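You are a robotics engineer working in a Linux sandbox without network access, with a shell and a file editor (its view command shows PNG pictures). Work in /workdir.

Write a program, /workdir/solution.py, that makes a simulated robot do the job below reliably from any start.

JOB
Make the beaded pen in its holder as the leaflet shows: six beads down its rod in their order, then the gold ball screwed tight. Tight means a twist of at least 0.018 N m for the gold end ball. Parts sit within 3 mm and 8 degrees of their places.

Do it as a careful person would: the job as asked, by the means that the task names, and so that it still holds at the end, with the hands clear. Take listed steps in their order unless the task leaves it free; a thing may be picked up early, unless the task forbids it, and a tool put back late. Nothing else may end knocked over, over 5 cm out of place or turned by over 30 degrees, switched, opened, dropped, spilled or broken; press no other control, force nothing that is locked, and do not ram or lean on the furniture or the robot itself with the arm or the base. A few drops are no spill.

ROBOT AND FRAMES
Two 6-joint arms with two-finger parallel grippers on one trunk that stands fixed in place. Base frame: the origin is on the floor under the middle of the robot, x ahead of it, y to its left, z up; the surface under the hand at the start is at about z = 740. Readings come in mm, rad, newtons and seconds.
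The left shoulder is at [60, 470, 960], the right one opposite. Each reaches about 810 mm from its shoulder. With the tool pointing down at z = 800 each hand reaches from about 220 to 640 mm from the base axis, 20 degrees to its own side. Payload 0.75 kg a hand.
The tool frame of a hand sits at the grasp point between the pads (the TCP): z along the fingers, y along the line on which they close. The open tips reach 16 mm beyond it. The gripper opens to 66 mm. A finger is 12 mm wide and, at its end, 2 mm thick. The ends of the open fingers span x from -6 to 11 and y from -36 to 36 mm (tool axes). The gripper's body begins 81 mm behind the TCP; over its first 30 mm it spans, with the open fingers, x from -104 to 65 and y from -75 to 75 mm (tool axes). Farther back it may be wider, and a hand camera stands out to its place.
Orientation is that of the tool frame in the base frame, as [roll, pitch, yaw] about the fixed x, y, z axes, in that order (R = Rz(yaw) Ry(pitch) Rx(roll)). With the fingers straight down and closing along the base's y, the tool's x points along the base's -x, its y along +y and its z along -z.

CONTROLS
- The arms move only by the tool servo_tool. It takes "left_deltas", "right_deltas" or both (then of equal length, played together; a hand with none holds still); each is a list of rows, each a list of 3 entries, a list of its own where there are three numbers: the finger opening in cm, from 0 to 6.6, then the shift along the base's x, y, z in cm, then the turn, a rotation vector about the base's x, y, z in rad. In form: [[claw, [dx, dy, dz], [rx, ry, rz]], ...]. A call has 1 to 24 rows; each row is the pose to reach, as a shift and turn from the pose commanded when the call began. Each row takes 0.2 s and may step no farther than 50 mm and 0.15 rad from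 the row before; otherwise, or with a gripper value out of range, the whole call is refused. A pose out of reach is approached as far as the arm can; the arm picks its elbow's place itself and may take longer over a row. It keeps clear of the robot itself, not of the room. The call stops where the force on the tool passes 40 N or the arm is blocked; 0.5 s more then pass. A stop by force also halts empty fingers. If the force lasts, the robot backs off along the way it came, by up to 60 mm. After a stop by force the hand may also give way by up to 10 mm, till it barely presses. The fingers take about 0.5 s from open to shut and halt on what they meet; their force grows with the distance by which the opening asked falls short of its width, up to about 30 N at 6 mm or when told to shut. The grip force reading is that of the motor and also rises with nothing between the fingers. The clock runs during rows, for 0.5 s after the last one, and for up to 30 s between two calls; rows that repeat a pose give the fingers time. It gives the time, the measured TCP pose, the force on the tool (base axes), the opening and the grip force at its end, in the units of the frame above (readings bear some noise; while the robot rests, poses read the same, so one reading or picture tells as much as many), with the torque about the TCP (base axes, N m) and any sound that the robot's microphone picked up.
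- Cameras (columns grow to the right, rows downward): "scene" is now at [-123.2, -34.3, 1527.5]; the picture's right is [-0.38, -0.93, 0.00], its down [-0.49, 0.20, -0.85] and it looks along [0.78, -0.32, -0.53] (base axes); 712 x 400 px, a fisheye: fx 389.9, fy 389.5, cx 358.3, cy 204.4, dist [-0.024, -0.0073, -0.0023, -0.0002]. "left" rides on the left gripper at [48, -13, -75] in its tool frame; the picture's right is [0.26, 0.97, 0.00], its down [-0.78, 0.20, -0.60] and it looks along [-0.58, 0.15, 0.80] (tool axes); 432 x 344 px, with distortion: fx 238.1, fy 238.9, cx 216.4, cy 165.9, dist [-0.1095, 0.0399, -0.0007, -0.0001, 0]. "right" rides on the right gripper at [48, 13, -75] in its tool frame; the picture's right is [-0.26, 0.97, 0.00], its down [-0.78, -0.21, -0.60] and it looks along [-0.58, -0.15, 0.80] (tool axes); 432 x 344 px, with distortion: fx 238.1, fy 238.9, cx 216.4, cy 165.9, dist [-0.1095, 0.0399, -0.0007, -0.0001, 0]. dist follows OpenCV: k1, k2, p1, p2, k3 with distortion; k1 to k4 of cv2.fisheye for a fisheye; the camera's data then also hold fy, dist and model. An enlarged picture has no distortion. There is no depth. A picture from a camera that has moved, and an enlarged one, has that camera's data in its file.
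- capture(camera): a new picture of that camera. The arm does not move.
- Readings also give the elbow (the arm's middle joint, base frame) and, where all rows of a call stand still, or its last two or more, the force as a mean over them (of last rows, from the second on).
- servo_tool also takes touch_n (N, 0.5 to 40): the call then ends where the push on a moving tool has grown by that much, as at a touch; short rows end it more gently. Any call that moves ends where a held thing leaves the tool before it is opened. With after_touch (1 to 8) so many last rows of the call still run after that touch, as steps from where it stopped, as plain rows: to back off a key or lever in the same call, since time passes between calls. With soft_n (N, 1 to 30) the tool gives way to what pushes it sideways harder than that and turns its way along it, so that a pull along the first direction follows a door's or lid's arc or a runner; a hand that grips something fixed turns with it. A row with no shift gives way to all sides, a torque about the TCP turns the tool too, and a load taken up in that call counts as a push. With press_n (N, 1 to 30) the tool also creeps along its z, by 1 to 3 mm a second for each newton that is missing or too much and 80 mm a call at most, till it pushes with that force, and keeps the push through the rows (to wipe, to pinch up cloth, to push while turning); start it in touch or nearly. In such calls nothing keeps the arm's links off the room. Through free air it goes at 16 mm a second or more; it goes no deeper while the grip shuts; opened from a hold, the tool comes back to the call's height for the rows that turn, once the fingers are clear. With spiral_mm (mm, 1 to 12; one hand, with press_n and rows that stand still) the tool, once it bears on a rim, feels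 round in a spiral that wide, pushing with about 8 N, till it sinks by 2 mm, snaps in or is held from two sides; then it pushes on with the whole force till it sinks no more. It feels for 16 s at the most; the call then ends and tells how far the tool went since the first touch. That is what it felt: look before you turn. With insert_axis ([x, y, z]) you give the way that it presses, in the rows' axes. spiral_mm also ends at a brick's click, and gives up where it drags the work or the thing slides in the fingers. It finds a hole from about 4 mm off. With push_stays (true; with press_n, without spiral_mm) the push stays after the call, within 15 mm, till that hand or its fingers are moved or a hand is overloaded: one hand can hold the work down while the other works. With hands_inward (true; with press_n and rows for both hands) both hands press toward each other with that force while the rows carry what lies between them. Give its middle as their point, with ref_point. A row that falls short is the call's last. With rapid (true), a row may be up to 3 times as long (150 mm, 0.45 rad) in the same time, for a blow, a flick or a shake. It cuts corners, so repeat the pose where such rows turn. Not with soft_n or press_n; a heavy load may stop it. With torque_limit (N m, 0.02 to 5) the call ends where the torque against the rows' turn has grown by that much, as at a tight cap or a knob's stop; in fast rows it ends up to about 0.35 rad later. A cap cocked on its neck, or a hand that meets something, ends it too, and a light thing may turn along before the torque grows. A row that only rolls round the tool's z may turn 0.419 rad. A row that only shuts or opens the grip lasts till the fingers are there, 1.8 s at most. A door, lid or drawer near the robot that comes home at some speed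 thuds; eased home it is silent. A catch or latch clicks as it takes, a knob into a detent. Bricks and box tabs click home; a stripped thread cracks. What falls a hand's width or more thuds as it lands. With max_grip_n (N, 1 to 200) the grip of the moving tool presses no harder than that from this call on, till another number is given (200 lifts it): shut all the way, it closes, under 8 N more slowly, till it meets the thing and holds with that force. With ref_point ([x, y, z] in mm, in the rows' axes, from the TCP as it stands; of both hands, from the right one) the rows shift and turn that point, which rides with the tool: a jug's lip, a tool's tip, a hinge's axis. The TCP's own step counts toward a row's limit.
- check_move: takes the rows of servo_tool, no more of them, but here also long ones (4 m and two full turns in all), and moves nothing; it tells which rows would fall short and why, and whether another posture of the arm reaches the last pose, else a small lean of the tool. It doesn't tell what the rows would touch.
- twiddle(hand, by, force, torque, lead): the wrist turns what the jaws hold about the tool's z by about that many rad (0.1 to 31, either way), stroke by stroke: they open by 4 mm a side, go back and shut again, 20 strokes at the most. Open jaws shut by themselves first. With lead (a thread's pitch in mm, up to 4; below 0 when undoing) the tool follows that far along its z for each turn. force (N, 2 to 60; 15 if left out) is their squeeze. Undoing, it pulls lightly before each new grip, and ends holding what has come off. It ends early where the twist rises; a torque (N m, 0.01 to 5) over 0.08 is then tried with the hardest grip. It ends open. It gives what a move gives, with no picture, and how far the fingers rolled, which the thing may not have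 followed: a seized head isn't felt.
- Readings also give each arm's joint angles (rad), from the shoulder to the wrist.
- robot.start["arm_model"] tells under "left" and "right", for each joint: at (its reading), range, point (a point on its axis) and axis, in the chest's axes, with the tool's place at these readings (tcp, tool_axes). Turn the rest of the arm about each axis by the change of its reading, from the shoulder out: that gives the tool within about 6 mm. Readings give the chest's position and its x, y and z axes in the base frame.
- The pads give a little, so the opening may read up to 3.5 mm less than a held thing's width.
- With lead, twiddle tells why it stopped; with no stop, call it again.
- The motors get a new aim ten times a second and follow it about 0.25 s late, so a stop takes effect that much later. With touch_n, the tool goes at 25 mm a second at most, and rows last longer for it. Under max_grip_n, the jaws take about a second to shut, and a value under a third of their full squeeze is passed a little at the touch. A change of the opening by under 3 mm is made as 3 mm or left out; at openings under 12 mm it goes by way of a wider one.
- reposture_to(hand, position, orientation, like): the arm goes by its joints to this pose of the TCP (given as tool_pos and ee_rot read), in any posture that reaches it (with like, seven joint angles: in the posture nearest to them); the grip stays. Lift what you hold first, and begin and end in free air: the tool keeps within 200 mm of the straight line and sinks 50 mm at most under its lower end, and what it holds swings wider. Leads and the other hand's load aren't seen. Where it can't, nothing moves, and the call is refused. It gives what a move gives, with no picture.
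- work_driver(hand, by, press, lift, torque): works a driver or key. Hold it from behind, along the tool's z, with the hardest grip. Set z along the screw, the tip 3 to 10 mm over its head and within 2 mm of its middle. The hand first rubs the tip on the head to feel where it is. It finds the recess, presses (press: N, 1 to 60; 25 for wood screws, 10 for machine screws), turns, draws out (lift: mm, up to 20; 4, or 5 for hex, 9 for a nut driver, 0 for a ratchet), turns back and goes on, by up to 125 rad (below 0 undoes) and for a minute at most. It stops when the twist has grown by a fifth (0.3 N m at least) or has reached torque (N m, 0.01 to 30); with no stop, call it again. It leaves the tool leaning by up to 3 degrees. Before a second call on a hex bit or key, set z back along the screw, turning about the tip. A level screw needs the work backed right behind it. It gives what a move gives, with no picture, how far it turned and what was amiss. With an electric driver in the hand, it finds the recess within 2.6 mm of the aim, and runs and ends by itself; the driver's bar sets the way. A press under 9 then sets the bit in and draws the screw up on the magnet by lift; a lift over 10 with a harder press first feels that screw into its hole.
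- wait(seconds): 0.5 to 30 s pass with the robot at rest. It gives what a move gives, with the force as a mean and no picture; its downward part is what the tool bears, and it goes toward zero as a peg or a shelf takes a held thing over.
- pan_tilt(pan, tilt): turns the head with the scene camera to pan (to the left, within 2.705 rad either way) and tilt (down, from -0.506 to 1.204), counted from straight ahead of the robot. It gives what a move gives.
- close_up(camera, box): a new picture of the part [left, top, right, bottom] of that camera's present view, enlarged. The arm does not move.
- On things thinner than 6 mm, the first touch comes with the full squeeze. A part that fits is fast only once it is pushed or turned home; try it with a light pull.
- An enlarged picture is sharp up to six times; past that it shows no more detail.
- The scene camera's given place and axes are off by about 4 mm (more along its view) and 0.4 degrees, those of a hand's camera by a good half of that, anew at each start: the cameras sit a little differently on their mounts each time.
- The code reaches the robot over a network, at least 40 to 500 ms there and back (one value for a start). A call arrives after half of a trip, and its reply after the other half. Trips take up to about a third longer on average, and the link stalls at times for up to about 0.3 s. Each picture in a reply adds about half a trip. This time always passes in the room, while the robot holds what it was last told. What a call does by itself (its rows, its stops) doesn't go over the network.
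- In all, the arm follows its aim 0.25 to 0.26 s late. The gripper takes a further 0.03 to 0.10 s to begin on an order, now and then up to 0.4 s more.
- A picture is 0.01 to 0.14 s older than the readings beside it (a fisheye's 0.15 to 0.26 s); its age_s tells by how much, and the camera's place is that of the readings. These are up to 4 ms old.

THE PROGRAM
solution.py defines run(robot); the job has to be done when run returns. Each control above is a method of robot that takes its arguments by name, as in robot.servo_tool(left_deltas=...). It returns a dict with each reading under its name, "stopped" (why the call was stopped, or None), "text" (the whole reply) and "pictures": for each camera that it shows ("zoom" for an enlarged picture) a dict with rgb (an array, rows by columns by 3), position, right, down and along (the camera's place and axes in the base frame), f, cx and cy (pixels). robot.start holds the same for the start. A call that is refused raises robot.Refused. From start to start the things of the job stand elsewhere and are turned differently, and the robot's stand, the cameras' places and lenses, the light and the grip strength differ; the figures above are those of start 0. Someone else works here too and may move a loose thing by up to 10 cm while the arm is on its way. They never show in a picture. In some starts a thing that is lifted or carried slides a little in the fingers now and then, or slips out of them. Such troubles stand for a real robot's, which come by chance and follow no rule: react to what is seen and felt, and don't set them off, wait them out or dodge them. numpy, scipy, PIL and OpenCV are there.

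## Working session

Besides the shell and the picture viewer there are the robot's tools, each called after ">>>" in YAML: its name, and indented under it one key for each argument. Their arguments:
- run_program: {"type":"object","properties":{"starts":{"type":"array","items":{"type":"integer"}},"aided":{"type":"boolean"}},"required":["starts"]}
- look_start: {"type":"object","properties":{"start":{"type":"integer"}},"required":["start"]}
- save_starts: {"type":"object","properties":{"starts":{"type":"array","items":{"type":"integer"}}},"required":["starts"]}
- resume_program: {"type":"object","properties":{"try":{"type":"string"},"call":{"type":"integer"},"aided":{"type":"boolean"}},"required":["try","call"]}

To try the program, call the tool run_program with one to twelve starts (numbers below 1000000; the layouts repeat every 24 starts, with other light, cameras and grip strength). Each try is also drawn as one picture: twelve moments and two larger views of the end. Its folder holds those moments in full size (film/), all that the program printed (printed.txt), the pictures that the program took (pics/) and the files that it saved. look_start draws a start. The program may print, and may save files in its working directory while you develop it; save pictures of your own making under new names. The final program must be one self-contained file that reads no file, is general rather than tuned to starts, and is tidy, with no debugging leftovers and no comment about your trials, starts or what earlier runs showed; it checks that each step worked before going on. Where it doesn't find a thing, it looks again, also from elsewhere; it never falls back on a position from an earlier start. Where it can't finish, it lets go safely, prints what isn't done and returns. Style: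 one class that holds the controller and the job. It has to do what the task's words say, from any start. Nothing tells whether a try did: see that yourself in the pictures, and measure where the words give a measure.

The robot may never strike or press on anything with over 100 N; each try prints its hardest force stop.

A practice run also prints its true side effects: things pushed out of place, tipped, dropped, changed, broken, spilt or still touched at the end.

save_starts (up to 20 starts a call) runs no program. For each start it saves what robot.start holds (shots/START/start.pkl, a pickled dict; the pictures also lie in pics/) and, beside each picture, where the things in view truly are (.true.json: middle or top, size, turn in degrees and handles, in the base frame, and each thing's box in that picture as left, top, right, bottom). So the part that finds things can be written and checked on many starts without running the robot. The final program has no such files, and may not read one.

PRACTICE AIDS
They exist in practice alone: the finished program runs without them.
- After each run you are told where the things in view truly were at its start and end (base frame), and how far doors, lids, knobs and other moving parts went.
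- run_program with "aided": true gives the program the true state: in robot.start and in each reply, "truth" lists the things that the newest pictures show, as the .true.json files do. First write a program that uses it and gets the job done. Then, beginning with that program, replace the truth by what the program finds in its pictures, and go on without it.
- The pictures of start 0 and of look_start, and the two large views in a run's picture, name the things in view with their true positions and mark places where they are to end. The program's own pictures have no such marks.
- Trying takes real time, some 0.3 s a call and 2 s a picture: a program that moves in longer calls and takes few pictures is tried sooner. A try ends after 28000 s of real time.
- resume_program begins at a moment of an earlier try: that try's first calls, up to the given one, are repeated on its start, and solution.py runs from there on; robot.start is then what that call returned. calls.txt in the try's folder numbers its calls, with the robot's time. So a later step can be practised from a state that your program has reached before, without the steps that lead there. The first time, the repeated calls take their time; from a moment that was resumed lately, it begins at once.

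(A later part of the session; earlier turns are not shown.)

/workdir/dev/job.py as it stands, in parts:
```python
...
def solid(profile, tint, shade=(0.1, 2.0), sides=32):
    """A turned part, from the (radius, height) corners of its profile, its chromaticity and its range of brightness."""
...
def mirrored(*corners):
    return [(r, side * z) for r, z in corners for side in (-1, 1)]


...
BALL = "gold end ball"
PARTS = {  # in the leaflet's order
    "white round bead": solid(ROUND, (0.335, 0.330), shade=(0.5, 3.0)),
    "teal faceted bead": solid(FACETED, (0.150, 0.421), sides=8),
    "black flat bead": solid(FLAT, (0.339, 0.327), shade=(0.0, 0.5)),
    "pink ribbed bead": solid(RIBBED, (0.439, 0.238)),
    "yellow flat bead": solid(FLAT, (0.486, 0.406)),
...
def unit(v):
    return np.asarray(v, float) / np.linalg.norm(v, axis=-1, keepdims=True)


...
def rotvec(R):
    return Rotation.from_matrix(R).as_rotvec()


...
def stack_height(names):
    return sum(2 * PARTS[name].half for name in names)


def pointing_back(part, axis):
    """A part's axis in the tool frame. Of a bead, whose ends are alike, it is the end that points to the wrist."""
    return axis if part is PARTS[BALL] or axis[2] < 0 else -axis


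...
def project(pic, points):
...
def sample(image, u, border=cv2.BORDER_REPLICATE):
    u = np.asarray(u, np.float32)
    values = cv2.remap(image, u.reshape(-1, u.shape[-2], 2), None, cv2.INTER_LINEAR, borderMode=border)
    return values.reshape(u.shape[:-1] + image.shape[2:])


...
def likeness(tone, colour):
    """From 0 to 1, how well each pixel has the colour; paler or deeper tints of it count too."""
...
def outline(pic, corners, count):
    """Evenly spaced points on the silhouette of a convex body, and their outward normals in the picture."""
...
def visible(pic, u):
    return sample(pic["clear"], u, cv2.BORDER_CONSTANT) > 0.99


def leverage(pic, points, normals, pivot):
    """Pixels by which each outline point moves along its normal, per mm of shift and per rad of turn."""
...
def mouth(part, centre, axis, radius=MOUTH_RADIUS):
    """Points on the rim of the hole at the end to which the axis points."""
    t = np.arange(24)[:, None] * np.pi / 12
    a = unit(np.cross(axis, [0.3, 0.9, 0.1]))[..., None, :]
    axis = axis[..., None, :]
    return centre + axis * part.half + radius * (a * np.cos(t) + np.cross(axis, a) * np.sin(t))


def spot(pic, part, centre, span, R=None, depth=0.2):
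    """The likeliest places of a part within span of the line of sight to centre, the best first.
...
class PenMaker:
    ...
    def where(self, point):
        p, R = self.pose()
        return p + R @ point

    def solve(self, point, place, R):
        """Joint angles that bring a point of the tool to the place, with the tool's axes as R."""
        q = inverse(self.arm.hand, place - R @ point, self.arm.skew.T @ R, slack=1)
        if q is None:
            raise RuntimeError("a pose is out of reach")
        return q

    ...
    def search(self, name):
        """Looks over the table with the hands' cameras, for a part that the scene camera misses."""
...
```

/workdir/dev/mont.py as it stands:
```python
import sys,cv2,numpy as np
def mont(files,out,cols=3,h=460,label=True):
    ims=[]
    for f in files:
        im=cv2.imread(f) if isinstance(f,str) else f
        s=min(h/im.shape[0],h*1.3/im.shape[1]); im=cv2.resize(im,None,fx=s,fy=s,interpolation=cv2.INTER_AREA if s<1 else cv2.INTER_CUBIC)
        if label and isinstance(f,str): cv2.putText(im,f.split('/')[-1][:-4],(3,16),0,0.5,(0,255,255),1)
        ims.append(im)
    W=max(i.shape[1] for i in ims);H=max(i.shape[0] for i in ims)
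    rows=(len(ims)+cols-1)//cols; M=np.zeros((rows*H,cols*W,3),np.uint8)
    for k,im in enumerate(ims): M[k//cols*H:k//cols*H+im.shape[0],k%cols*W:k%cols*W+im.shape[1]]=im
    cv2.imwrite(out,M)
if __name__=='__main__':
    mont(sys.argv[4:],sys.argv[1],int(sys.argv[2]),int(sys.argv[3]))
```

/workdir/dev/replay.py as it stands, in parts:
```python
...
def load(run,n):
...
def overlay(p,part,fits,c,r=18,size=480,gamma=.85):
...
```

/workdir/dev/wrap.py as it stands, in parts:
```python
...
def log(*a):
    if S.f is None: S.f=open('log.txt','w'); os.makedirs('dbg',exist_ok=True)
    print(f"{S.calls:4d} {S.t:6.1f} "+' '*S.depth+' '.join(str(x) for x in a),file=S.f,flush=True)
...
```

```bash
cd /workdir/runs; awk '$1>=388 && $1<=419' 026_start7/log.txt | cut -c1-175 | sed -e 's/dq=.*//' | tail -n +3; echo; awk '$1>=338 && $1<=366' 026_start0/log.txt | cut -c1-175 | sed -e 's/dq=.*//'
```

```text
 390  546.9   = move err=[0.1 -1.5 -1.0] 
 391  546.9   track #80 gold d=[2.6 -3.3 -0.8] tool=[2.3 -0.5 13.6] axis=[-1.1 0.2]+ sc=0.82 hole=0.00 0.0s
 391  546.9   = inspect c=[2.3 -0.5 13.6] lean=31.2 side=-0.1 op=14.8 gold@391:[373.0, -80.0, 787.0] t0 y-30
 391  546.9  > thread r
 393  552.4   = move err=[-1.2 -1.4 -0.7] 
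 393  552.4   > find_rod r [474.3 -138.3 913.4] 12
 395  553.6    rod #81 merit=1.94 d=[-0.6 -0.4 0.6]
 397  555.5    rod #82 merit=1.91 d=[-1.4 -0.6 0.1]
 397  555.5    locate [473.6 -138.8 913.6] d=[-0.7 -0.5 0.1] axis=[-0.0 -0.8] misfit=0.8
 398  557.1   = find_rod [473.6 -138.8 913.6] skew=[-0.4 -0.7 0.0]
 398  557.1   > align r [473.6 -138.8 913.6]
 399  558.1    = move err=[1.9 -0.9 0.7] 
 400  559.3    = move err=[1.6 -0.7 2.1] 
 401  559.3    track #83 gold d=[1.4 0.8 -0.9] tool=[1.5 -0.8 15.2] axis=[-8.4 -2.4]+ sc=0.74 hole=0.00 0.0s
 401  559.3    = inspect c=[1.5 -0.8 15.2] lean=23.3 side=3.0 op=14.8 gold@401:[473.0, -140.0, 932.0] t2 y55
 401  559.3    rod #84 merit=2.18 d=[-0.6 -0.0 0.7]
 402  560.8    = move err=[-0.7 -3.3 -1.7] 
 403  561.8    = move err=[-0.1 -1.6 -0.4] 
 404  561.8    track #85 gold d=[-2.5 -1.5 2.5] tool=[3.1 -0.2 11.8] axis=[9.4 3.2]+ sc=0.89 hole=0.00 0.0s
 404  561.8    = inspect c=[3.1 -0.2 11.8] lean=32.2 side=-0.5 op=14.8 gold@404:[471.0, -141.0, 935.0] t11 y55
 404  561.8    rod #86 merit=1.97 d=[-0.6 -0.3 0.7]
 405  563.3    = move err=[0.0 1.2 2.4] 
 406  564.3    = move err=[0.7 0.6 2.1] 
 407  564.3    track #87 gold d=[2.8 2.0 -1.9] tool=[1.3 -0.5 15.3] axis=[-7.1 2.5]+ sc=0.77 hole=0.00 0.0s
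 407  564.3    = inspect c=[1.3 -0.5 15.3] lean=28.7 side=5.9 op=14.8 gold@407:[473.0, -137.0, 935.0] t1 y55
 407  564.3    rod #88 merit=2.26 d=[-0.5 -0.7 0.4]
 407  564.3   = align tip=[473.5 -138.8 913.6] off=[4.1 2.9 11.3] elbow=1.674 pink@407:[475.0, -139.0, 829.0] t1 y-90 gold@407:[473.0, -137.0, 935.0] t1 y55
 408  565.8   = move err=[-0.4 0.3 1.6] 
 408  565.8   > lower r [5.1 -1.3 22.2] [473.5 -138.8 913.6] R (1, 4, 6.5)
 409  567.4    = move err=[-0.6 -0.2 -1.3] 
 410  568.6    = move err=[-0.3 -1.2 -0.4] 
 411  569.9    = move err=[1.3 -1.0 1.0] 
 411  569.9   = lower went=[1.0 -0.5 -5.8]
 412  569.9   track #89 gold d=[0.2 0.4 -0.1] tool=[1.1 -0.4 15.6] axis=[-4.7 -2.2]+ sc=0.67 hole=0.00 0.0s
 412  569.9   = inspect c=[1.1 -0.4 15.6] lean=27.3 side=0.9 op=14.8 gold@412:[470.0, -140.0, 918.0] t1 y55
 414  571.9   = set_fingers 30.0 -> 29.9 M=-0.014
 416  575.4  = move err=[-2.0 -1.6 2.3] 
 418  575.4  = survey pen=[474.0 -128.0] boards=2 blue[501 83 766]0.79 gree[452 -297 768]0.78 red [416 -347 766]0.78 gold[384 -182 748]0.52
 419  575.4  = is_on gold False gold@419:[384.0, -194.0, 748.0] t90 y-148
 419  575.4  > pick r gold end ball
 419  575.4   = plan_grasp right heading=-60 radial=42 tilt=32 op=30.0 merit=24.4

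 339  462.1    rod #86 merit=1.82 d=[-0.2 0.1 1.2]
 341  464.3    rod #87 merit=1.96 d=[-0.9 -0.5 0.7]
 341  464.3    locate [473.7 -41.9 915.2] d=[0.1 -0.7 0.0] axis=[0.0 1.6] misfit=0.5
 342  466.0   = find_rod [473.7 -41.9 915.2] skew=[2.1 0.9 0.0]
 342  466.0   > align l [473.7 -41.9 915.2]
 343  467.0    = move err=[-1.0 1.1 -3.2] 
 344  468.1    = move err=[-1.0 1.0 -2.5] 
 345  469.1    = move err=[-0.1 -0.1 -1.2] 
 346  469.1    track #88 gold d=[-0.9 0.8 0.9] tool=[3.5 0.2 12.1] axis=[1.7 1.1]+ sc=0.81 hole=0.00 0.1s
 346  469.1    = inspect c=[3.5 0.2 12.1] lean=29.6 side=1.0 op=14.7 gold@346:[474.0, -39.0, 928.0] t1 y-122
 346  469.1    rod #89 merit=2.58 d=[-0.5 0.4 0.5]
 346  469.1   = align tip=[473.7 -42.0 915.2] off=[-1.3 0.5 7.1] elbow=0.885 pink@346:[475.0, -40.0, 829.0] t0 y-90 gold@346:[474.0, -39.0, 928.0] t1 y-122
 347  470.8   = move err=[-0.2 -0.8 -2.8] 
 348  471.9   = move err=[-1.0 0.5 -1.7] 
 349  473.1   = move err=[0.3 -0.2 1.3] 
 349  473.1   > lower l [7.5 0.1 19.0] [473.7 -42.0 915.2] R (1, 4, 6.5)
 350  474.9    = move err=[0.6 0.3 1.4] 
 351  476.8    = move err=[0.5 1.0 2.1] 
 352  478.0    = move err=[1.5 -0.1 4.9] 
 352  478.0   = lower went=[1.0 -0.6 -1.7]
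 353  478.0   track #90 gold d=[1.9 -2.4 -1.8] tool=[1.8 0.2 15.2] axis=[-4.3 6.2]+ sc=0.76 hole=0.00 0.0s
 353  478.0   = inspect c=[1.8 0.2 15.2] lean=23.3 side=-0.3 op=14.7 gold@353:[476.0, -40.0, 919.0] t0 y-122
 354  479.8   = move err=[0.3 0.1 -0.6] 
 354  479.8   > find_rod l [473.7 -42.0 915.2] 12
 356  481.6    rod #91 NONE
 358  484.1    rod #92 NONE
 360  486.0    rod #93 NONE
 362  487.6    rod #94 merit=1.77 d=[-0.6 -0.1 0.9]
 364  489.2    rod #95 merit=1.84 d=[-0.4 0.3 0.8]
 364  489.2    locate [474.9 -43.1 913.9] d=[1.3 -1.1 -1.4] axis=[0.4 0.5] misfit=0.0
 365  490.4   = find_rod [474.9 -43.1 913.9] skew=[2.1 0.9 0.0]
 365  490.4   > align l [474.9 -43.1 913.9]
 365  490.4    RAISE RuntimeError('the part has turned in the fingers')
 365  490.4   RAISE RuntimeError('the part has turned in the fingers')
 365  490.4  RAISE RuntimeError('the part has turned in the fingers')
 365  490.4 > clear_hand l
 365  490.4  > set_down l
```

```bash
cd /workdir/runs; python3 ../dev/mont.py /tmp/m.png 4 360 026_start7/dbg/0{80,83,85,89}*.jpg 026_start0/dbg/0{88,90,91,94}*.jpg 026_start5/dbg/0{68,70,66,73}*.jpg
```

```text
(no output)
```

View /tmp/m.png

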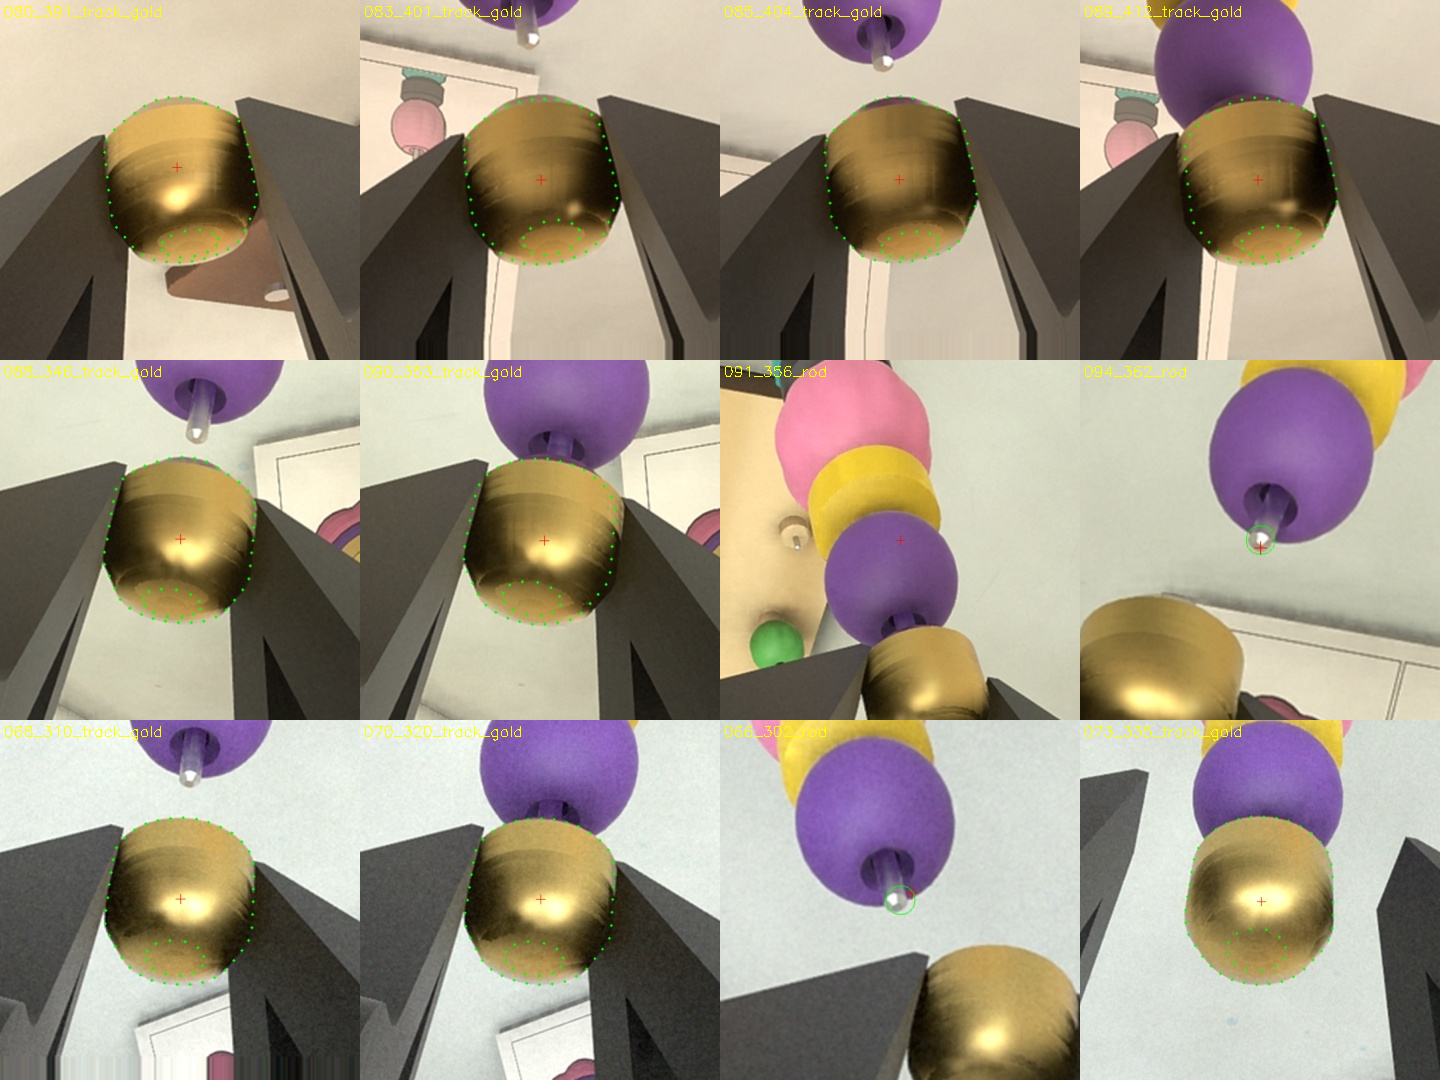

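```bash
cd /workdir; cat > dev/bench_held.py <<'EOF'
"""consistency of in-hand fits over the pictures of one hold"""
import re,sys; sys.path.insert(0,'/workdir/dev')
from replay import *
def groups(runs):
    out=[]
    for run in runs:
        last=None; g=None; touched=False
        for l in open(f'/workdir/runs/{run}/log.txt'):
            m=re.search(r'(track|recog) #(\d+)',l)
            if m and m[1]=='track': last=int(m[2])
            if '> pick' in l: g=[]; out.append((run,g)); touched=False
            if '= lower' in l: touched=True
            if '= inspect' in l: g.append((last,touched))
    return [(r,g) for r,g in out if g]
def tool_pose(p,part,f):
    P,R=p['tool']; c=(f.centre-P)@R; a=pointing_back(part,f.R[:,2]@R); e=c-part.half*a
    return np.r_[c,np.degrees(np.arctan2(-a[0],-a[2])),np.degrees(a[1]),f.score,f.hole,e]
RUNS=['025_start2','026_start0','026_start3','026_start5','026_start7']
def bench(fn,runs=RUNS,only=None,show=True):
    res={}
    for run,g in groups(runs):
        rows=[]
        for n,touched in g:
            kind,p,(name,centre,a,k)=load(run,n); part=PARTS[name]
            if only and name[:4] not in only: break
            f=fn(p,part,centre,*a,**k)
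            if f: rows.append(np.r_[tool_pose(p,part,f),n])
            else: print('NONE',run,n)
        if not rows: continue
        rows=np.array(rows); med=np.median(rows,0); dev=np.linalg.norm(rows[:,7:10]-med[7:10],axis=1)
        hand=np.sign((p['position']-p['tool'][0])@p['tool'][1][:,1])
        res.setdefault(name,[]).append((run,rows,dev,hand))
    for name,L in res.items():
        dev=np.concatenate([d for _,r,d,_ in L if len(r)>1]); y=np.concatenate([r[:,1]*h for _,r,_,h in L]); sc=np.concatenate([r[:,5] for _,r,_,_ in L]); ho=np.concatenate([r[:,6] for _,r,_,_ in L])
        lean=np.concatenate([np.abs(r[:,3]-np.median(r[:,3])) for _,r,_,_ in L if len(r)>1])
        print(f"{name[:4]} n={len(y)} entry dev mean {dev.mean():.2f} max {dev.max():.2f} | lean dev {lean.mean():.1f} max {lean.max():.1f} | y(to cam) {y.mean():.2f}+-{y.std():.2f} | sc {sc.mean():.2f} min {sc.min():.2f} hole {ho.mean():.2f} min {ho.min():.2f}", ' bad:',' '.join(f"{run[-1]}#{int(n)}" for run,r,d,_ in L for n,x in zip(r[:,-1],d) if x>1) if show else '')
    return res
if __name__=='__main__':
    bench(job.track)
EOF
time python3 dev/bench_held.py
```

```text
whit n=16 entry dev mean 0.19 max 1.80 | lean dev 0.4 max 5.7 | y(to cam) -0.07+-0.12 | sc 0.88 min 0.78 hole 0.74 min 0.00  bad: 7#13
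teal n=25 entry dev mean 0.46 max 2.87 | lean dev 0.5 max 3.0 | y(to cam) -0.33+-0.22 | sc 0.77 min 0.65 hole 0.69 min 0.56  bad: 2#19 2#26 2#46
blac n=19 entry dev mean 0.67 max 3.44 | lean dev 0.5 max 3.5 | y(to cam) -0.40+-0.19 | sc 0.79 min 0.71 hole 0.69 min 0.52  bad: 2#52 0#26 0#29 5#28
pink n=27 entry dev mean 0.28 max 1.19 | lean dev 0.9 max 3.9 | y(to cam) 0.12+-0.05 | sc 0.75 min 0.60 hole 0.75 min 0.42  bad: 0#55
yell n=15 entry dev mean 0.44 max 2.73 | lean dev 0.5 max 3.4 | y(to cam) -0.36+-0.20 | sc 0.78 min 0.66 hole 0.70 min 0.57  bad: 0#59 0#69
purp n=13 entry dev mean 0.06 max 0.14 | lean dev 0.1 max 0.5 | y(to cam) -0.15+-0.02 | sc 0.97 min 0.89 hole 0.75 min 0.57  bad: 
gold n=24 entry dev mean 0.98 max 4.35 | lean dev 1.3 max 6.3 | y(to cam) -0.36+-0.18 | sc 0.85 min 0.67 hole 0.00 min 0.00  bad: 0#88 0#90 0#99 3#100 3#105 7#80 7#85
real	0m9.379s
user	0m9.308s
sys	0m0.193s
```

```bash
cd /workdir; cat > dev/newfit.py <<'EOF'
import sys; sys.path.insert(0,'/workdir/dev')
from replay import *
O=Record(outer=0.5,colour=0.3,masked=0.5,sat=0.006,H=80,width=0.1,inset=1.2,holew=1.0)
def steps(pic, u, normals, reach, colour=None, scale=7):
    """Offsets in pixels and merits of the three best colour steps along each normal."""
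    s = np.arange(-reach - 2*scale, reach + 2*scale, 0.5)
    beside = np.linspace(-2.4, 2.4, 5)[:, None, None] * (normals[:, ::-1] * [1, -1])[:, None, None]
    tone = sample(pic["tone"], u[:, None, None] + s[:, None] * normals[:, None, None] + beside).mean(1)
    root = np.sqrt(tone)
    fine, coarse = (gaussian_filter1d(root, width, axis=1, order=1) for width in (1.6, 6))
    full = np.linalg.norm(fine, axis=2)*2
    step = 2*np.maximum(((fine - 0.8 * coarse) * fine).sum(2),0)/(full/2+1e-9)
    peak = (step >= np.roll(step, 1, 1)) & (step > np.roll(step, -1, 1))
    merit = peak * step**2 / (step**2 + O.sat**2)
    sure = merit.copy()
    if colour:
        like = likeness(tone, colour); k=int(2*O.inset*scale)
        outer = np.max([np.roll(merit,-i,1) for i in range(3,int(2.6*scale))],0)
        merit = merit * (1-O.outer*outer) * (1-O.colour+O.colour*np.roll(like, k, 1)) * (1 - O.colour*np.roll(like, -6, 1))
    merit = merit*(np.abs(s) <= reach)
    i, k = np.arange(len(u))[:, None], np.clip(np.argsort(-merit, 1)[:, :3], 1, len(s) - 2)
    a, b, c = step[i, k - 1], step[i, k], step[i, k + 1]
    return s[k] + 0.25 * (a - c) / np.minimum(a - 2 * b + c, -1e-9) * peak[i, k], merit[i,k], sure[i,k]*(merit[i,k]>0)

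def consensus(J, offsets, merits, width, prior, rest, count):
    w = merits * (np.random.default_rng(0).random((count,) + merits.shape) < 0.15)
    w[0] = merits * np.exp(-0.5 * (offsets / (2 * width)) ** 2)
    for ease in (2.5, 1.6, 1.2, 1, 1):
        A = (J.T * w.sum(2)[:, None]) @ J + prior
        x = np.linalg.solve(A, ((w * offsets).sum(2) @ J + prior @ rest)[..., None])[..., 0]
        near = np.exp(-0.5 * ((offsets - (x @ J.T)[..., None]) / (ease * width)) ** 2)
        w = merits * near
    best = (w.max(2).sum(1) - 0.5*((x - rest) @ prior * (x - rest)).sum(1)/width**2).argmax()
    return x[best], near[best]

def fit(pic, part, centre, R, reaches=(1.6, 1.0, 0.4), freedom=0.3, plane=None):
    scale = pic["f"] / ((centre - pic["position"]) @ pic["along"])
    first = centre, R
    for reach in reaches:
        points, normals = outline(pic, centre + part.vertices @ R.T, 72)
        found = steps(pic, project(pic, points), normals, max(reach*scale,2), part, scale)
        toward = R[:, 2] @ unit(pic["position"] - centre)
        if toward < -0.3 or toward > 0.3 and part is not PARTS[BALL]:
            rim, rim_normals = outline(pic, mouth(part, centre, R[:, 2] * np.sign(toward)), 24)
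            found = [np.r_[a,b] for a,b in zip(found, steps(pic, project(pic, rim), rim_normals, max(min(reach, 0.8) * scale,2), None, scale))]
            points, normals = np.r_[points, rim], np.r_[normals, rim_normals]
        off, merit, sure = found
        seen = visible(pic, project(pic, points))
        merit = merit*np.where(seen,1,O.masked)[:,None]; merit[72:]*=O.holew
        J = leverage(pic, points, normals, centre)
        width=0.2+(O.width*0.5+0.05*reach)*scale
        prior=np.diag(0.5 / np.repeat([15, freedom], 3) ** 2); rest=np.r_[first[0] - centre, rotvec(first[1] @ R.T)]
        if plane is not None:
            n=plane[1]; prior[:3,:3]+=np.outer(n,n)*O.pin; rest[:3]-=n*((first[0]-plane[0])@n)
        x,near = consensus(J, off, merit, width, prior, rest, O.H if reach>0.5 else 1)
        centre, R = centre + x[:3], Rotation.from_rotvec(x[3:]).as_matrix() @ R
    good = (sure*near).max(1)*seen
    inner = project(pic, centre + 0.7 * (points[:72] - centre))
    colour = (likeness(sample(pic["tone"], inner), part) * seen[:72]).sum() / max(seen[:72].sum(), 30)
    score = good[:72].sum() / max(seen[:72].sum(), 30) * min(colour / 0.4, 1)
    return Record(centre=centre, R=R, axis=R[:, 2], score=score, hole=good[72:].sum() / 24, merit=(merit*near).max(1).sum()/72)
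def track(pic, part, centre, R, span, freedom=0.3,pin=False):
    starts = spot(pic, part, centre, span, R, depth=span / np.linalg.norm(centre - pic["position"]))
    plane=(pic['tool'][0],pic['tool'][1][:,1]) if pin else None
    fits = [fit(pic, part, start, R, freedom=freedom,plane=plane) for start in (centre, *starts[:2])]
    best = max(fits, key=lambda f: f.merit)
    return best if best.score > 0.35 and np.linalg.norm(best.centre - centre) < span + 3 else None
if __name__=='__main__':
    from bench_held import bench
    for kw in (dict(masked=0.5),dict(masked=0.0),dict(masked=0.5,outer=0)):
        O.__dict__.update(kw); print(kw); bench(track)
EOF
time python3 dev/newfit.py
```

```text
{'masked': 0.5}
whit n=16 entry dev mean 0.09 max 0.16 | lean dev 0.1 max 0.4 | y(to cam) -0.15+-0.04 | sc 0.85 min 0.71 hole 0.72 min 0.00  bad: 
teal n=25 entry dev mean 0.72 max 1.86 | lean dev 0.5 max 1.8 | y(to cam) -0.10+-0.20 | sc 0.57 min 0.37 hole 0.65 min 0.35  bad: 2#19 2#22 2#24 2#26 2#29 2#31 2#34 2#39 2#44
blac n=19 entry dev mean 1.03 max 3.40 | lean dev 0.7 max 4.1 | y(to cam) -0.22+-0.34 | sc 0.69 min 0.53 hole 0.63 min 0.52  bad: 2#52 2#55 2#59 0#26 0#29 3#40 5#28 7#33 7#35
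pink n=27 entry dev mean 0.33 max 1.17 | lean dev 1.4 max 5.7 | y(to cam) 0.08+-0.04 | sc 0.60 min 0.47 hole 0.72 min 0.27  bad: 0#44
yell n=15 entry dev mean 0.39 max 2.95 | lean dev 0.5 max 2.7 | y(to cam) -0.35+-0.15 | sc 0.68 min 0.49 hole 0.63 min 0.45  bad: 0#59
purp n=13 entry dev mean 0.09 max 0.18 | lean dev 0.1 max 0.4 | y(to cam) -0.19+-0.04 | sc 0.93 min 0.81 hole 0.73 min 0.54  bad: 
gold n=24 entry dev mean 0.29 max 1.54 | lean dev 0.7 max 2.4 | y(to cam) -0.32+-0.06 | sc 0.84 min 0.66 hole 0.00 min 0.00  bad: 0#85
{'masked': 0.0}
whit n=16 entry dev mean 0.25 max 2.51 | lean dev 0.1 max 0.4 | y(to cam) -0.11+-0.10 | sc 0.84 min 0.72 hole 0.72 min 0.00  bad: 5#10
teal n=25 entry dev mean 0.72 max 3.95 | lean dev 0.9 max 6.5 | y(to cam) -0.06+-0.33 | sc 0.60 min 0.42 hole 0.64 min 0.37  bad: 2#24 2#39 2#44 2#46 7#24
blac n=19 entry dev mean 1.44 max 4.15 | lean dev 1.2 max 4.6 | y(to cam) -0.24+-0.31 | sc 0.68 min 0.51 hole 0.65 min 0.52  bad: 2#52 2#55 2#59 0#26 0#29 3#40 5#31 5#33 7#33 7#35
pink n=27 entry dev mean 0.31 max 1.08 | lean dev 1.3 max 5.7 | y(to cam) 0.10+-0.06 | sc 0.61 min 0.48 hole 0.72 min 0.30  bad: 0#44
yell n=15 entry dev mean 0.84 max 3.21 | lean dev 0.7 max 2.7 | y(to cam) -0.39+-0.21 | sc 0.70 min 0.51 hole 0.65 min 0.46  bad: 0#67 0#69 7#56
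purp n=13 entry dev mean 0.49 max 2.76 | lean dev 0.5 max 4.1 | y(to cam) -0.10+-0.16 | sc 0.90 min 0.72 hole 0.72 min 0.54  bad: 0#80 7#70
gold n=24 entry dev mean 0.37 max 1.11 | lean dev 0.7 max 2.3 | y(to cam) -0.29+-0.08 | sc 0.85 min 0.69 hole 0.00 min 0.00  bad: 0#85
{'masked': 0.5, 'outer': 0}
whit n=16 entry dev mean 0.09 max 0.17 | lean dev 0.1 max 0.3 | y(to cam) -0.15+-0.04 | sc 0.85 min 0.74 hole 0.72 min 0.00  bad: 
teal n=25 entry dev mean 0.41 max 3.21 | lean dev 0.8 max 5.3 | y(to cam) -0.24+-0.14 | sc 0.60 min 0.43 hole 0.60 min 0.36  bad: 2#44 2#46 7#24
blac n=19 entry dev mean 0.86 max 2.86 | lean dev 0.6 max 2.4 | y(to cam) -0.43+-0.21 | sc 0.73 min 0.61 hole 0.60 min 0.48  bad: 2#55 0#26 0#29 7#33
pink n=27 entry dev mean 0.33 max 1.00 | lean dev 1.6 max 4.7 | y(to cam) 0.08+-0.04 | sc 0.61 min 0.47 hole 0.72 min 0.30  bad: 
yell n=15 entry dev mean 0.32 max 2.83 | lean dev 0.5 max 2.7 | y(to cam) -0.39+-0.14 | sc 0.69 min 0.54 hole 0.62 min 0.44  bad: 0#59
purp n=13 entry dev mean 0.08 max 0.18 | lean dev 0.1 max 0.5 | y(to cam) -0.19+-0.03 | sc 0.94 min 0.81 hole 0.72 min 0.55  bad: 
gold n=24 entry dev mean 0.30 max 1.25 | lean dev 0.8 max 2.3 | y(to cam) -0.32+-0.06 | sc 0.84 min 0.64 hole 0.00 min 0.00  bad: 0#85
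real	0m32.060s
user	0m31.800s
sys	0m0.404s
```

```bash
cd /workdir; cat > /tmp/a.py <<'EOF'
import sys; sys.path.insert(0,'/workdir/dev')
from newfit import *
from mont import mont
ims=[]
for run,n in (('025_start2',24),('026_start0',59),('026_start7',56),('026_start7',33),('026_start0',44),('026_start5',68)):
    kind,p,(name,centre,a,k)=load(run,n); part=PARTS[name]
    f=track(p,part,centre,*a,**k); ims.append(overlay(p,part,[f],f.centre,14,520,.6))
mont(ims,'/tmp/m.png',3,520)
EOF
python3 /tmp/a.py
```

```text
(no output)
```

View /tmp/m.png

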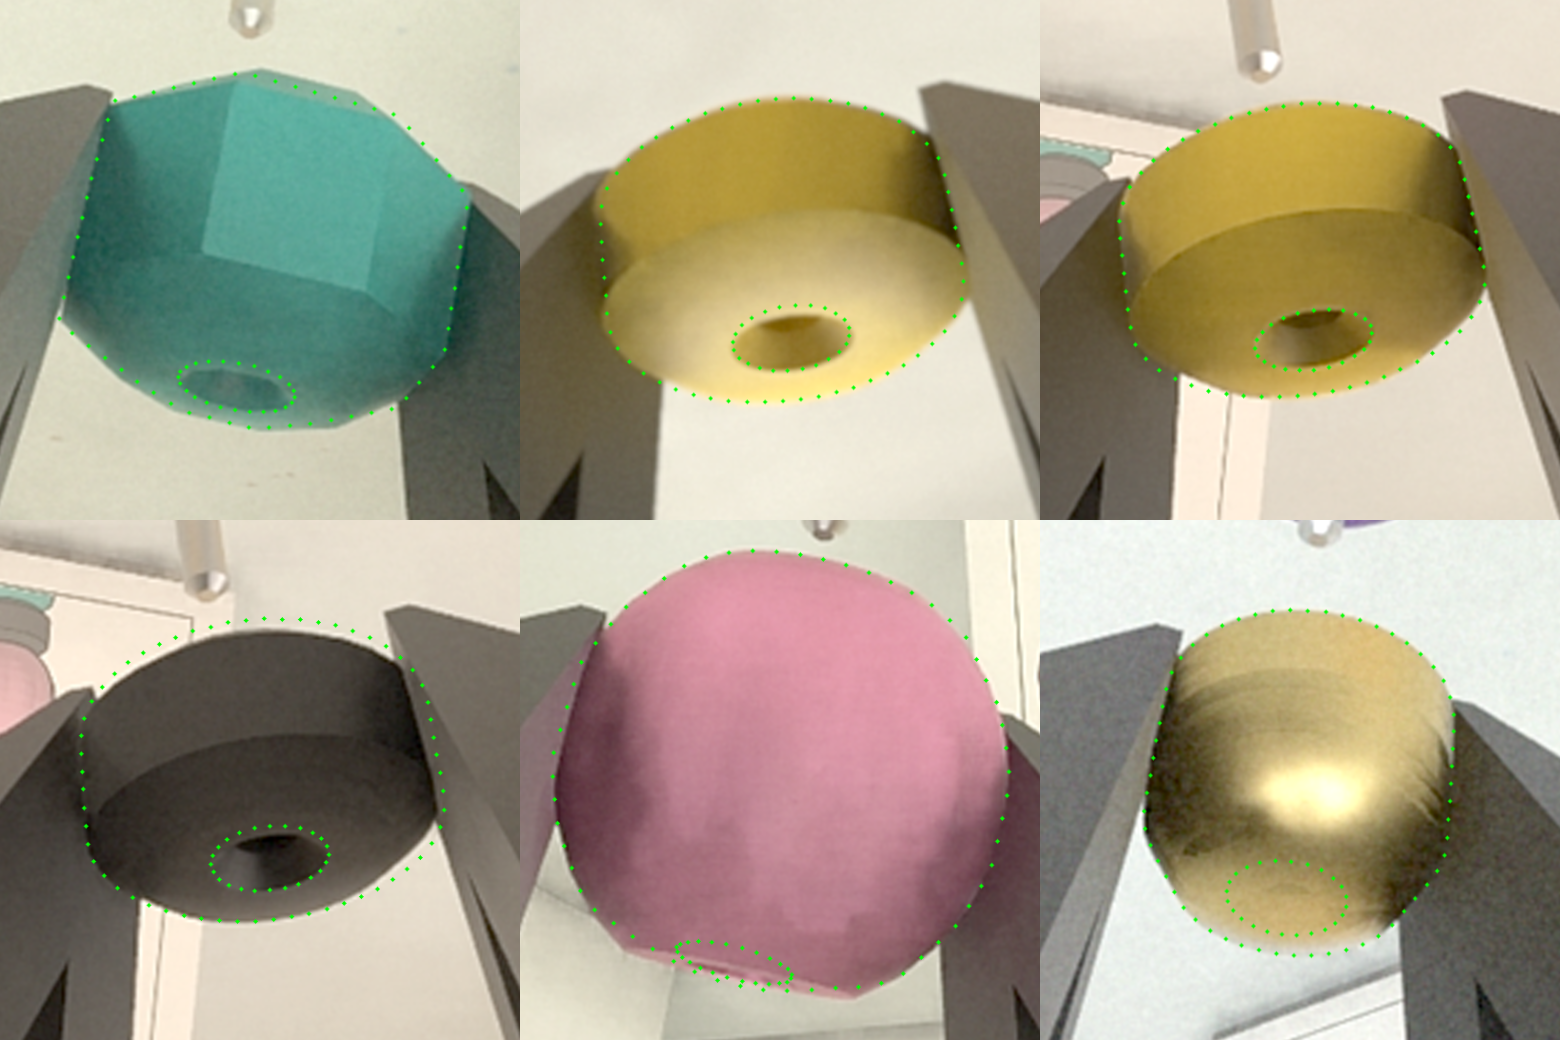

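```bash
cd /workdir; cat > /tmp/a.py <<'EOF'
import sys,re; sys.path.insert(0,'/workdir/dev')
from newfit import *
from bench_held import RUNS
O.outer=0
names=list(PARTS)
for run in RUNS:
    rods=[]; cur=None
    for l in open(f'/workdir/runs/{run}/log.txt'):
        m=re.search(r'> put_on . (.*)',l)
        if m: cur=m[1]
        if '> find_rod' in l: rods=[]
        m=re.search(r'rod #(\d+) merit',l)
        if m: rods.append(int(m[1]))
        m=re.search(r'locate \[(.*?)\]',l)
        if m and cur in names[5:] and len(rods)==2:
            i=names.index(cur)-1; part=PARTS[names[i]]; tip=np.array(m[1].split(),float)
            c=tip-UP*(ROD_TOP-COLLAR_TOP-stack_height(names[:i])-part.half)
            ps=[load(run,n)[1] for n in rods]; fs=[track(p,part,c,np.eye(3),5,freedom=.1) for p in ps]
            if any(f is None for f in fs): continue
            ds=[unit(f.centre-p['position']) for f,p in zip(fs,ps)]
            A=sum(np.eye(3)-np.outer(d,d) for d in ds); x=np.linalg.solve(A,sum((np.eye(3)-np.outer(d,d))@p['position'] for d,p in zip(ds,ps)))
            print(run[-1],rods,names[i][:4],'size/tri %',np.array([100*(np.linalg.norm(f.centre-p['position'])/np.linalg.norm(x-p['position'])-1) for f,p in zip(fs,ps)]),'dist',round(np.linalg.norm(x-ps[0]['position'])),'skewgap',round(abs(np.cross(*ds)@(ps[0]['position']-ps[1]['position']))/np.linalg.norm(np.cross(*ds)),2),'sc',np.array([f.score for f in fs]),'tri-expected',x-c)
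EOF
python3 /tmp/a.py; python3 - <<'EOF'
import json,glob
d=json.load(open(sorted(glob.glob('/workdir/shots/0/pics/*scene.true.json'))[0]))
for t in (d if isinstance(d,list) else d['things']): print({k:v for k,v in t.items() if k in('name','size')})
EOF
```

```text
0 [76, 77] yell size/tri % [0.18 0.72] dist 136 skewgap 1.85 sc [0.9 0.9] tri-expected [-0.76 -0.36 -0.1 ]
0 [86, 87] purp size/tri % [-0.85 -0.78] dist 127 skewgap 0.54 sc [0.89 0.94] tri-expected [-0.53 -0.36 -0.69]
0 [94, 95] purp size/tri % [-2.25 -2.4 ] dist 136 skewgap 0.15 sc [0.93 0.9 ] tri-expected [-0.49 -0.27 -0.79]
0 [100, 101] purp size/tri % [-0.24  0.06] dist 132 skewgap 0.12 sc [0.63 0.93] tri-expected [-0.46 -0.38  0.57]
0 [106, 107] purp size/tri % [-0.22 -0.14] dist 133 skewgap 0.72 sc [0.93 0.68] tri-expected [-0.41 -0.03 -0.11]
3 [91, 92] yell size/tri % [0.2  0.31] dist 135 skewgap 0.29 sc [0.9 0.9] tri-expected [-0.67 -0.53 -0.28]
3 [101, 102] purp size/tri % [-0.3  -0.06] dist 127 skewgap 0.11 sc [0.89 0.97] tri-expected [-0.26 -0.06 -0.19]
5 [57, 58] yell size/tri % [0.31 0.55] dist 134 skewgap 0.39 sc [0.93 0.93] tri-expected [-0.33  0.05  0.03]
5 [66, 67] purp size/tri % [0.41 0.4 ] dist 128 skewgap 0.54 sc [0.91 0.96] tri-expected [-0.79  0.42  0.38]
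7 [68, 69] yell size/tri % [-0.11  0.6 ] dist 141 skewgap 0.81 sc [0.81 0.92] tri-expected [-0.23  0.37 -0.02]
7 [81, 82] purp size/tri % [-0.09  0.03] dist 130 skewgap 0.67 sc [0.78 0.96] tri-expected [-0.36  0.62 -0.46]
7 [99, 100] purp size/tri % [-0.06  0.16] dist 128 skewgap 0.26 sc [0.78 0.94] tri-expected [ 0.26  0.93 -0.68]
{'name': 'white round bead', 'size': [19.0, 19.0, 17.0]}
{'name': 'teal faceted bead', 'size': [21.0, 21.0, 15.0]}
{'name': 'black flat bead', 'size': [19.0, 19.0, 10.0]}
{'name': 'pink ribbed bead', 'size': [24.0, 24.0, 21.0]}
{'name': 'yellow flat bead', 'size': [19.0, 19.0, 10.0]}
{'name': 'purple round bead', 'size': [19.0, 19.0, 17.0]}
{'name': 'gold end ball', 'size': [16.0, 16.0, 16.0]}
{'name': 'pink pen blank', 'size': [12.0, 14.0, 168.0]}
{'name': 'bead board', 'size': [160.0, 104.0, 24.0]}
{'name': 'blue faceted bead', 'size': [21.0, 21.0, 15.0]}
{'name': 'red round bead', 'size': [19.0, 19.0, 17.0]}
{'name': 'bead board', 'size': [160.0, 104.0, 24.0]}
{'name': 'green ribbed bead', 'size': [24.0, 24.0, 21.0]}
```

```bash
cd /workdir; cat > dev/shapefit.py <<'EOF'
import sys,re; sys.path.insert(0,'/workdir/dev')
import newfit
from newfit import *
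from bench_held import RUNS,groups
from scipy.optimize import minimize
O.outer=0; O.pin=600; O.H=30
def plane(p):
    P,R=p['tool']; n=R[:,1]; return P-0.17*n*np.sign((p['position']-P)@n),n
def pictures(keys):
    out=[]
    for run in RUNS:
        held={n for r,g in groups([run]) for n,_ in g}
        for l in open(f'/workdir/runs/{run}/log.txt'):
            m=re.search(r'track #(\d+) (\w+) d=.*sc=(\S+)',l)
            if m and m[2] in keys and float(m[3])>0.5:
                kind,p,(name,centre,a,k)=load(run,int(m[1]))
                if 'tool' not in p: continue
                pl=plane(p) if int(m[1]) in held else None
                f=job.track(p,PARTS[name],centre,*a,**k)
                if f is None: continue
                f=fit(p,PARTS[name],f.centre,f.R,plane=pl); out.append(Record(p=p,f=f,pl=pl,name=name,id=(run,int(m[1]))))
    return out
SH={'flat':(('blac','yell'),lambda v:mirrored((v[0],v[1]),(v[2],v[3]),(v[4],5)),[9.45,3.05,7.2,4.3,4.4]),
    'teal':(('teal',),lambda v:mirrored((v[0],v[1]),(v[2],v[3]),(v[4],7.5)),[10.5,4.6,8.2,6.5,5.3]),
    'pink':(('pink',),lambda v:mirrored((v[0],2.4),(v[1],5.5),(v[2],8.5),(v[3],10.5)),[12,10.9,8.9,5.8]),
    'gold':(('gold',),lambda v:[(v[0],-8),(v[6],v[1]),(v[6],v[2]),(v[3],v[4]),(v[5],8)],[4.4,-4.5,3.7,6.15,7.1,4,8])}
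key=sys.argv[1]; keys,prof,v=SH[key]; v=np.array(v,float); P=pictures(keys); P=[x for x in P if x.pl is not None]+[x for x in P if x.pl is None][::2]; print(key,len(P))
def setshape(v):
    for n in PARTS:
        if n[:4] in keys: PARTS[n].vertices=solid(prof(v),0,sides=PARTS[n].sides).vertices
def resid(v,width):
    # joint linear step for the profile: poses are eliminated picture by picture
    A=np.zeros((len(v)+1,)*2); b=np.zeros(len(v)+1); tot=[]
    for x in P:
        setshape(v); part=PARTS[x.name]; p=x.p
        f=x.f=fit(p,part,x.f.centre,x.f.R,reaches=(0.7,0.4),plane=x.pl); tot.append((f.score,f.hole))
        sc=p['f']/((f.centre-p['position'])@p['along'])
        V=f.centre+part.vertices@f.R.T; pts,nor=outline(p,V,72); u=project(p,pts)
        off,mer,_=steps(p,u,nor,0.6*sc,part,sc); w=mer*np.exp(-.5*(off/(width*sc))**2); k=w.argmax(1); off=off[np.arange(72),k]; w=w.max(1)*np.where(visible(p,u),1,.5)
        sup=lambda V:(project(p,V)@nor.T).max(0)
        S=[]
        for i in range(len(v)):
            d=np.eye(len(v))[i]*.05; setshape(v+d); a=sup(f.centre+part.vertices@f.R.T); setshape(v-d); S.append((a-sup(f.centre+part.vertices@f.R.T))/.1)
        setshape(v); S=np.c_[np.array(S).T,np.zeros(72)]; J=leverage(p,pts,nor,f.centre)
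        tw=f.axis@unit(p['position']-f.centre)
        if abs(tw)>.3 and key!='gold':
            rim,rn=outline(p,mouth(part,f.centre,f.axis*np.sign(tw),newfit.MOUTH_RADIUS),24); ur=project(p,rim)
            o2,m2,_=steps(p,ur,rn,0.6*sc,None,sc); w2=m2*np.exp(-.5*(o2/(width*sc))**2); k=w2.argmax(1)
            big=project(p,mouth(part,f.centre,f.axis*np.sign(tw),3.2)); small=project(p,mouth(part,f.centre,f.axis*np.sign(tw),3.1))
            S=np.r_[S,np.c_[np.zeros((24,len(v))),((big@rn.T).max(0)-(small@rn.T).max(0))/.1]]; J=np.r_[J,leverage(p,rim,rn,f.centre)]; off=np.r_[off,o2[np.arange(24),k]]; w=np.r_[w,w2.max(1)]
        pr=np.diag(0.5/np.repeat([15,.3],3)**2)
        if x.pl is not None: pr[:3,:3]+=np.outer(x.pl[1],x.pl[1])*O.pin
        H=np.linalg.inv((J.T*w)@J+pr); C=(S.T*w)@J
        A+=(S.T*w)@S-C@H@C.T; b+=(S.T*w)@off-C@H@((J.T*w)@off)
    d=np.linalg.solve(A+np.eye(len(b))*100,b); return d,np.mean(tot,0)
for it,width in enumerate((.3,.3,.25,.2,.2,.15,.15,.15,.15,.15)):
    d,t=resid(v,width); v=v+d[:-1]; print(it,v,'mouth',round(3.1+d[-1],2),t)
EOF
(python3 dev/shapefit.py flat > /tmp/flat.txt; python3 dev/shapefit.py pink > /tmp/pink.txt) & (python3 dev/shapefit.py teal > /tmp/teal.txt;  python3 dev/shapefit.py gold > /tmp/gold.txt); wait; for k in flat teal pink gold; do sed -n '1,2p;6p;10,11p' /tmp/$k.txt; done
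```

```text
flat 48
0 [9.39 3.02 7.21 4.39 4.4 ] mouth 3.02 [0.7  0.67]
4 [9.4  3.03 6.96 4.95 4.4 ] mouth 3.1 [0.91 0.78]
8 [9.42 3.03 6.88 5.02 4.4 ] mouth 3.11 [0.92 0.77]
9 [9.42 3.03 6.88 5.02 4.4 ] mouth 3.11 [0.92 0.77]
teal 31
0 [10.5   4.5   7.76  6.68  5.42] mouth 3.0 [0.71 0.68]
4 [10.5   4.43  6.72  7.33  5.65] mouth 3.05 [0.88 0.65]
8 [10.48  4.48  6.39  7.54  5.65] mouth 3.02 [0.94 0.69]
9 [10.48  4.49  6.38  7.54  5.65] mouth 3.02 [0.94 0.69]
pink 33
0 [12.02 11.01  9.02  6.2 ] mouth 3.12 [0.51 0.68]
4 [12.04 11.09  9.06  6.6 ] mouth 3.17 [0.72 0.65]
8 [12.05 11.1   9.06  6.64] mouth 3.17 [0.74 0.62]
9 [12.05 11.1   9.06  6.64] mouth 3.17 [0.74 0.61]
gold 51
0 [ 4.33 -4.49  3.6   6.12  7.02  3.98  7.97] mouth 3.1 [0.85 0.  ]
4 [ 4.28 -4.49  3.51  6.09  6.95  3.67  7.95] mouth 3.1 [0.86 0.  ]
8 [ 4.34 -4.54  3.45  6.07  6.91  3.54  7.95] mouth 3.1 [0.86 0.  ]
9 [ 4.36 -4.55  3.44  6.06  6.91  3.49  7.95] mouth 3.1 [0.87 0.  ]
```

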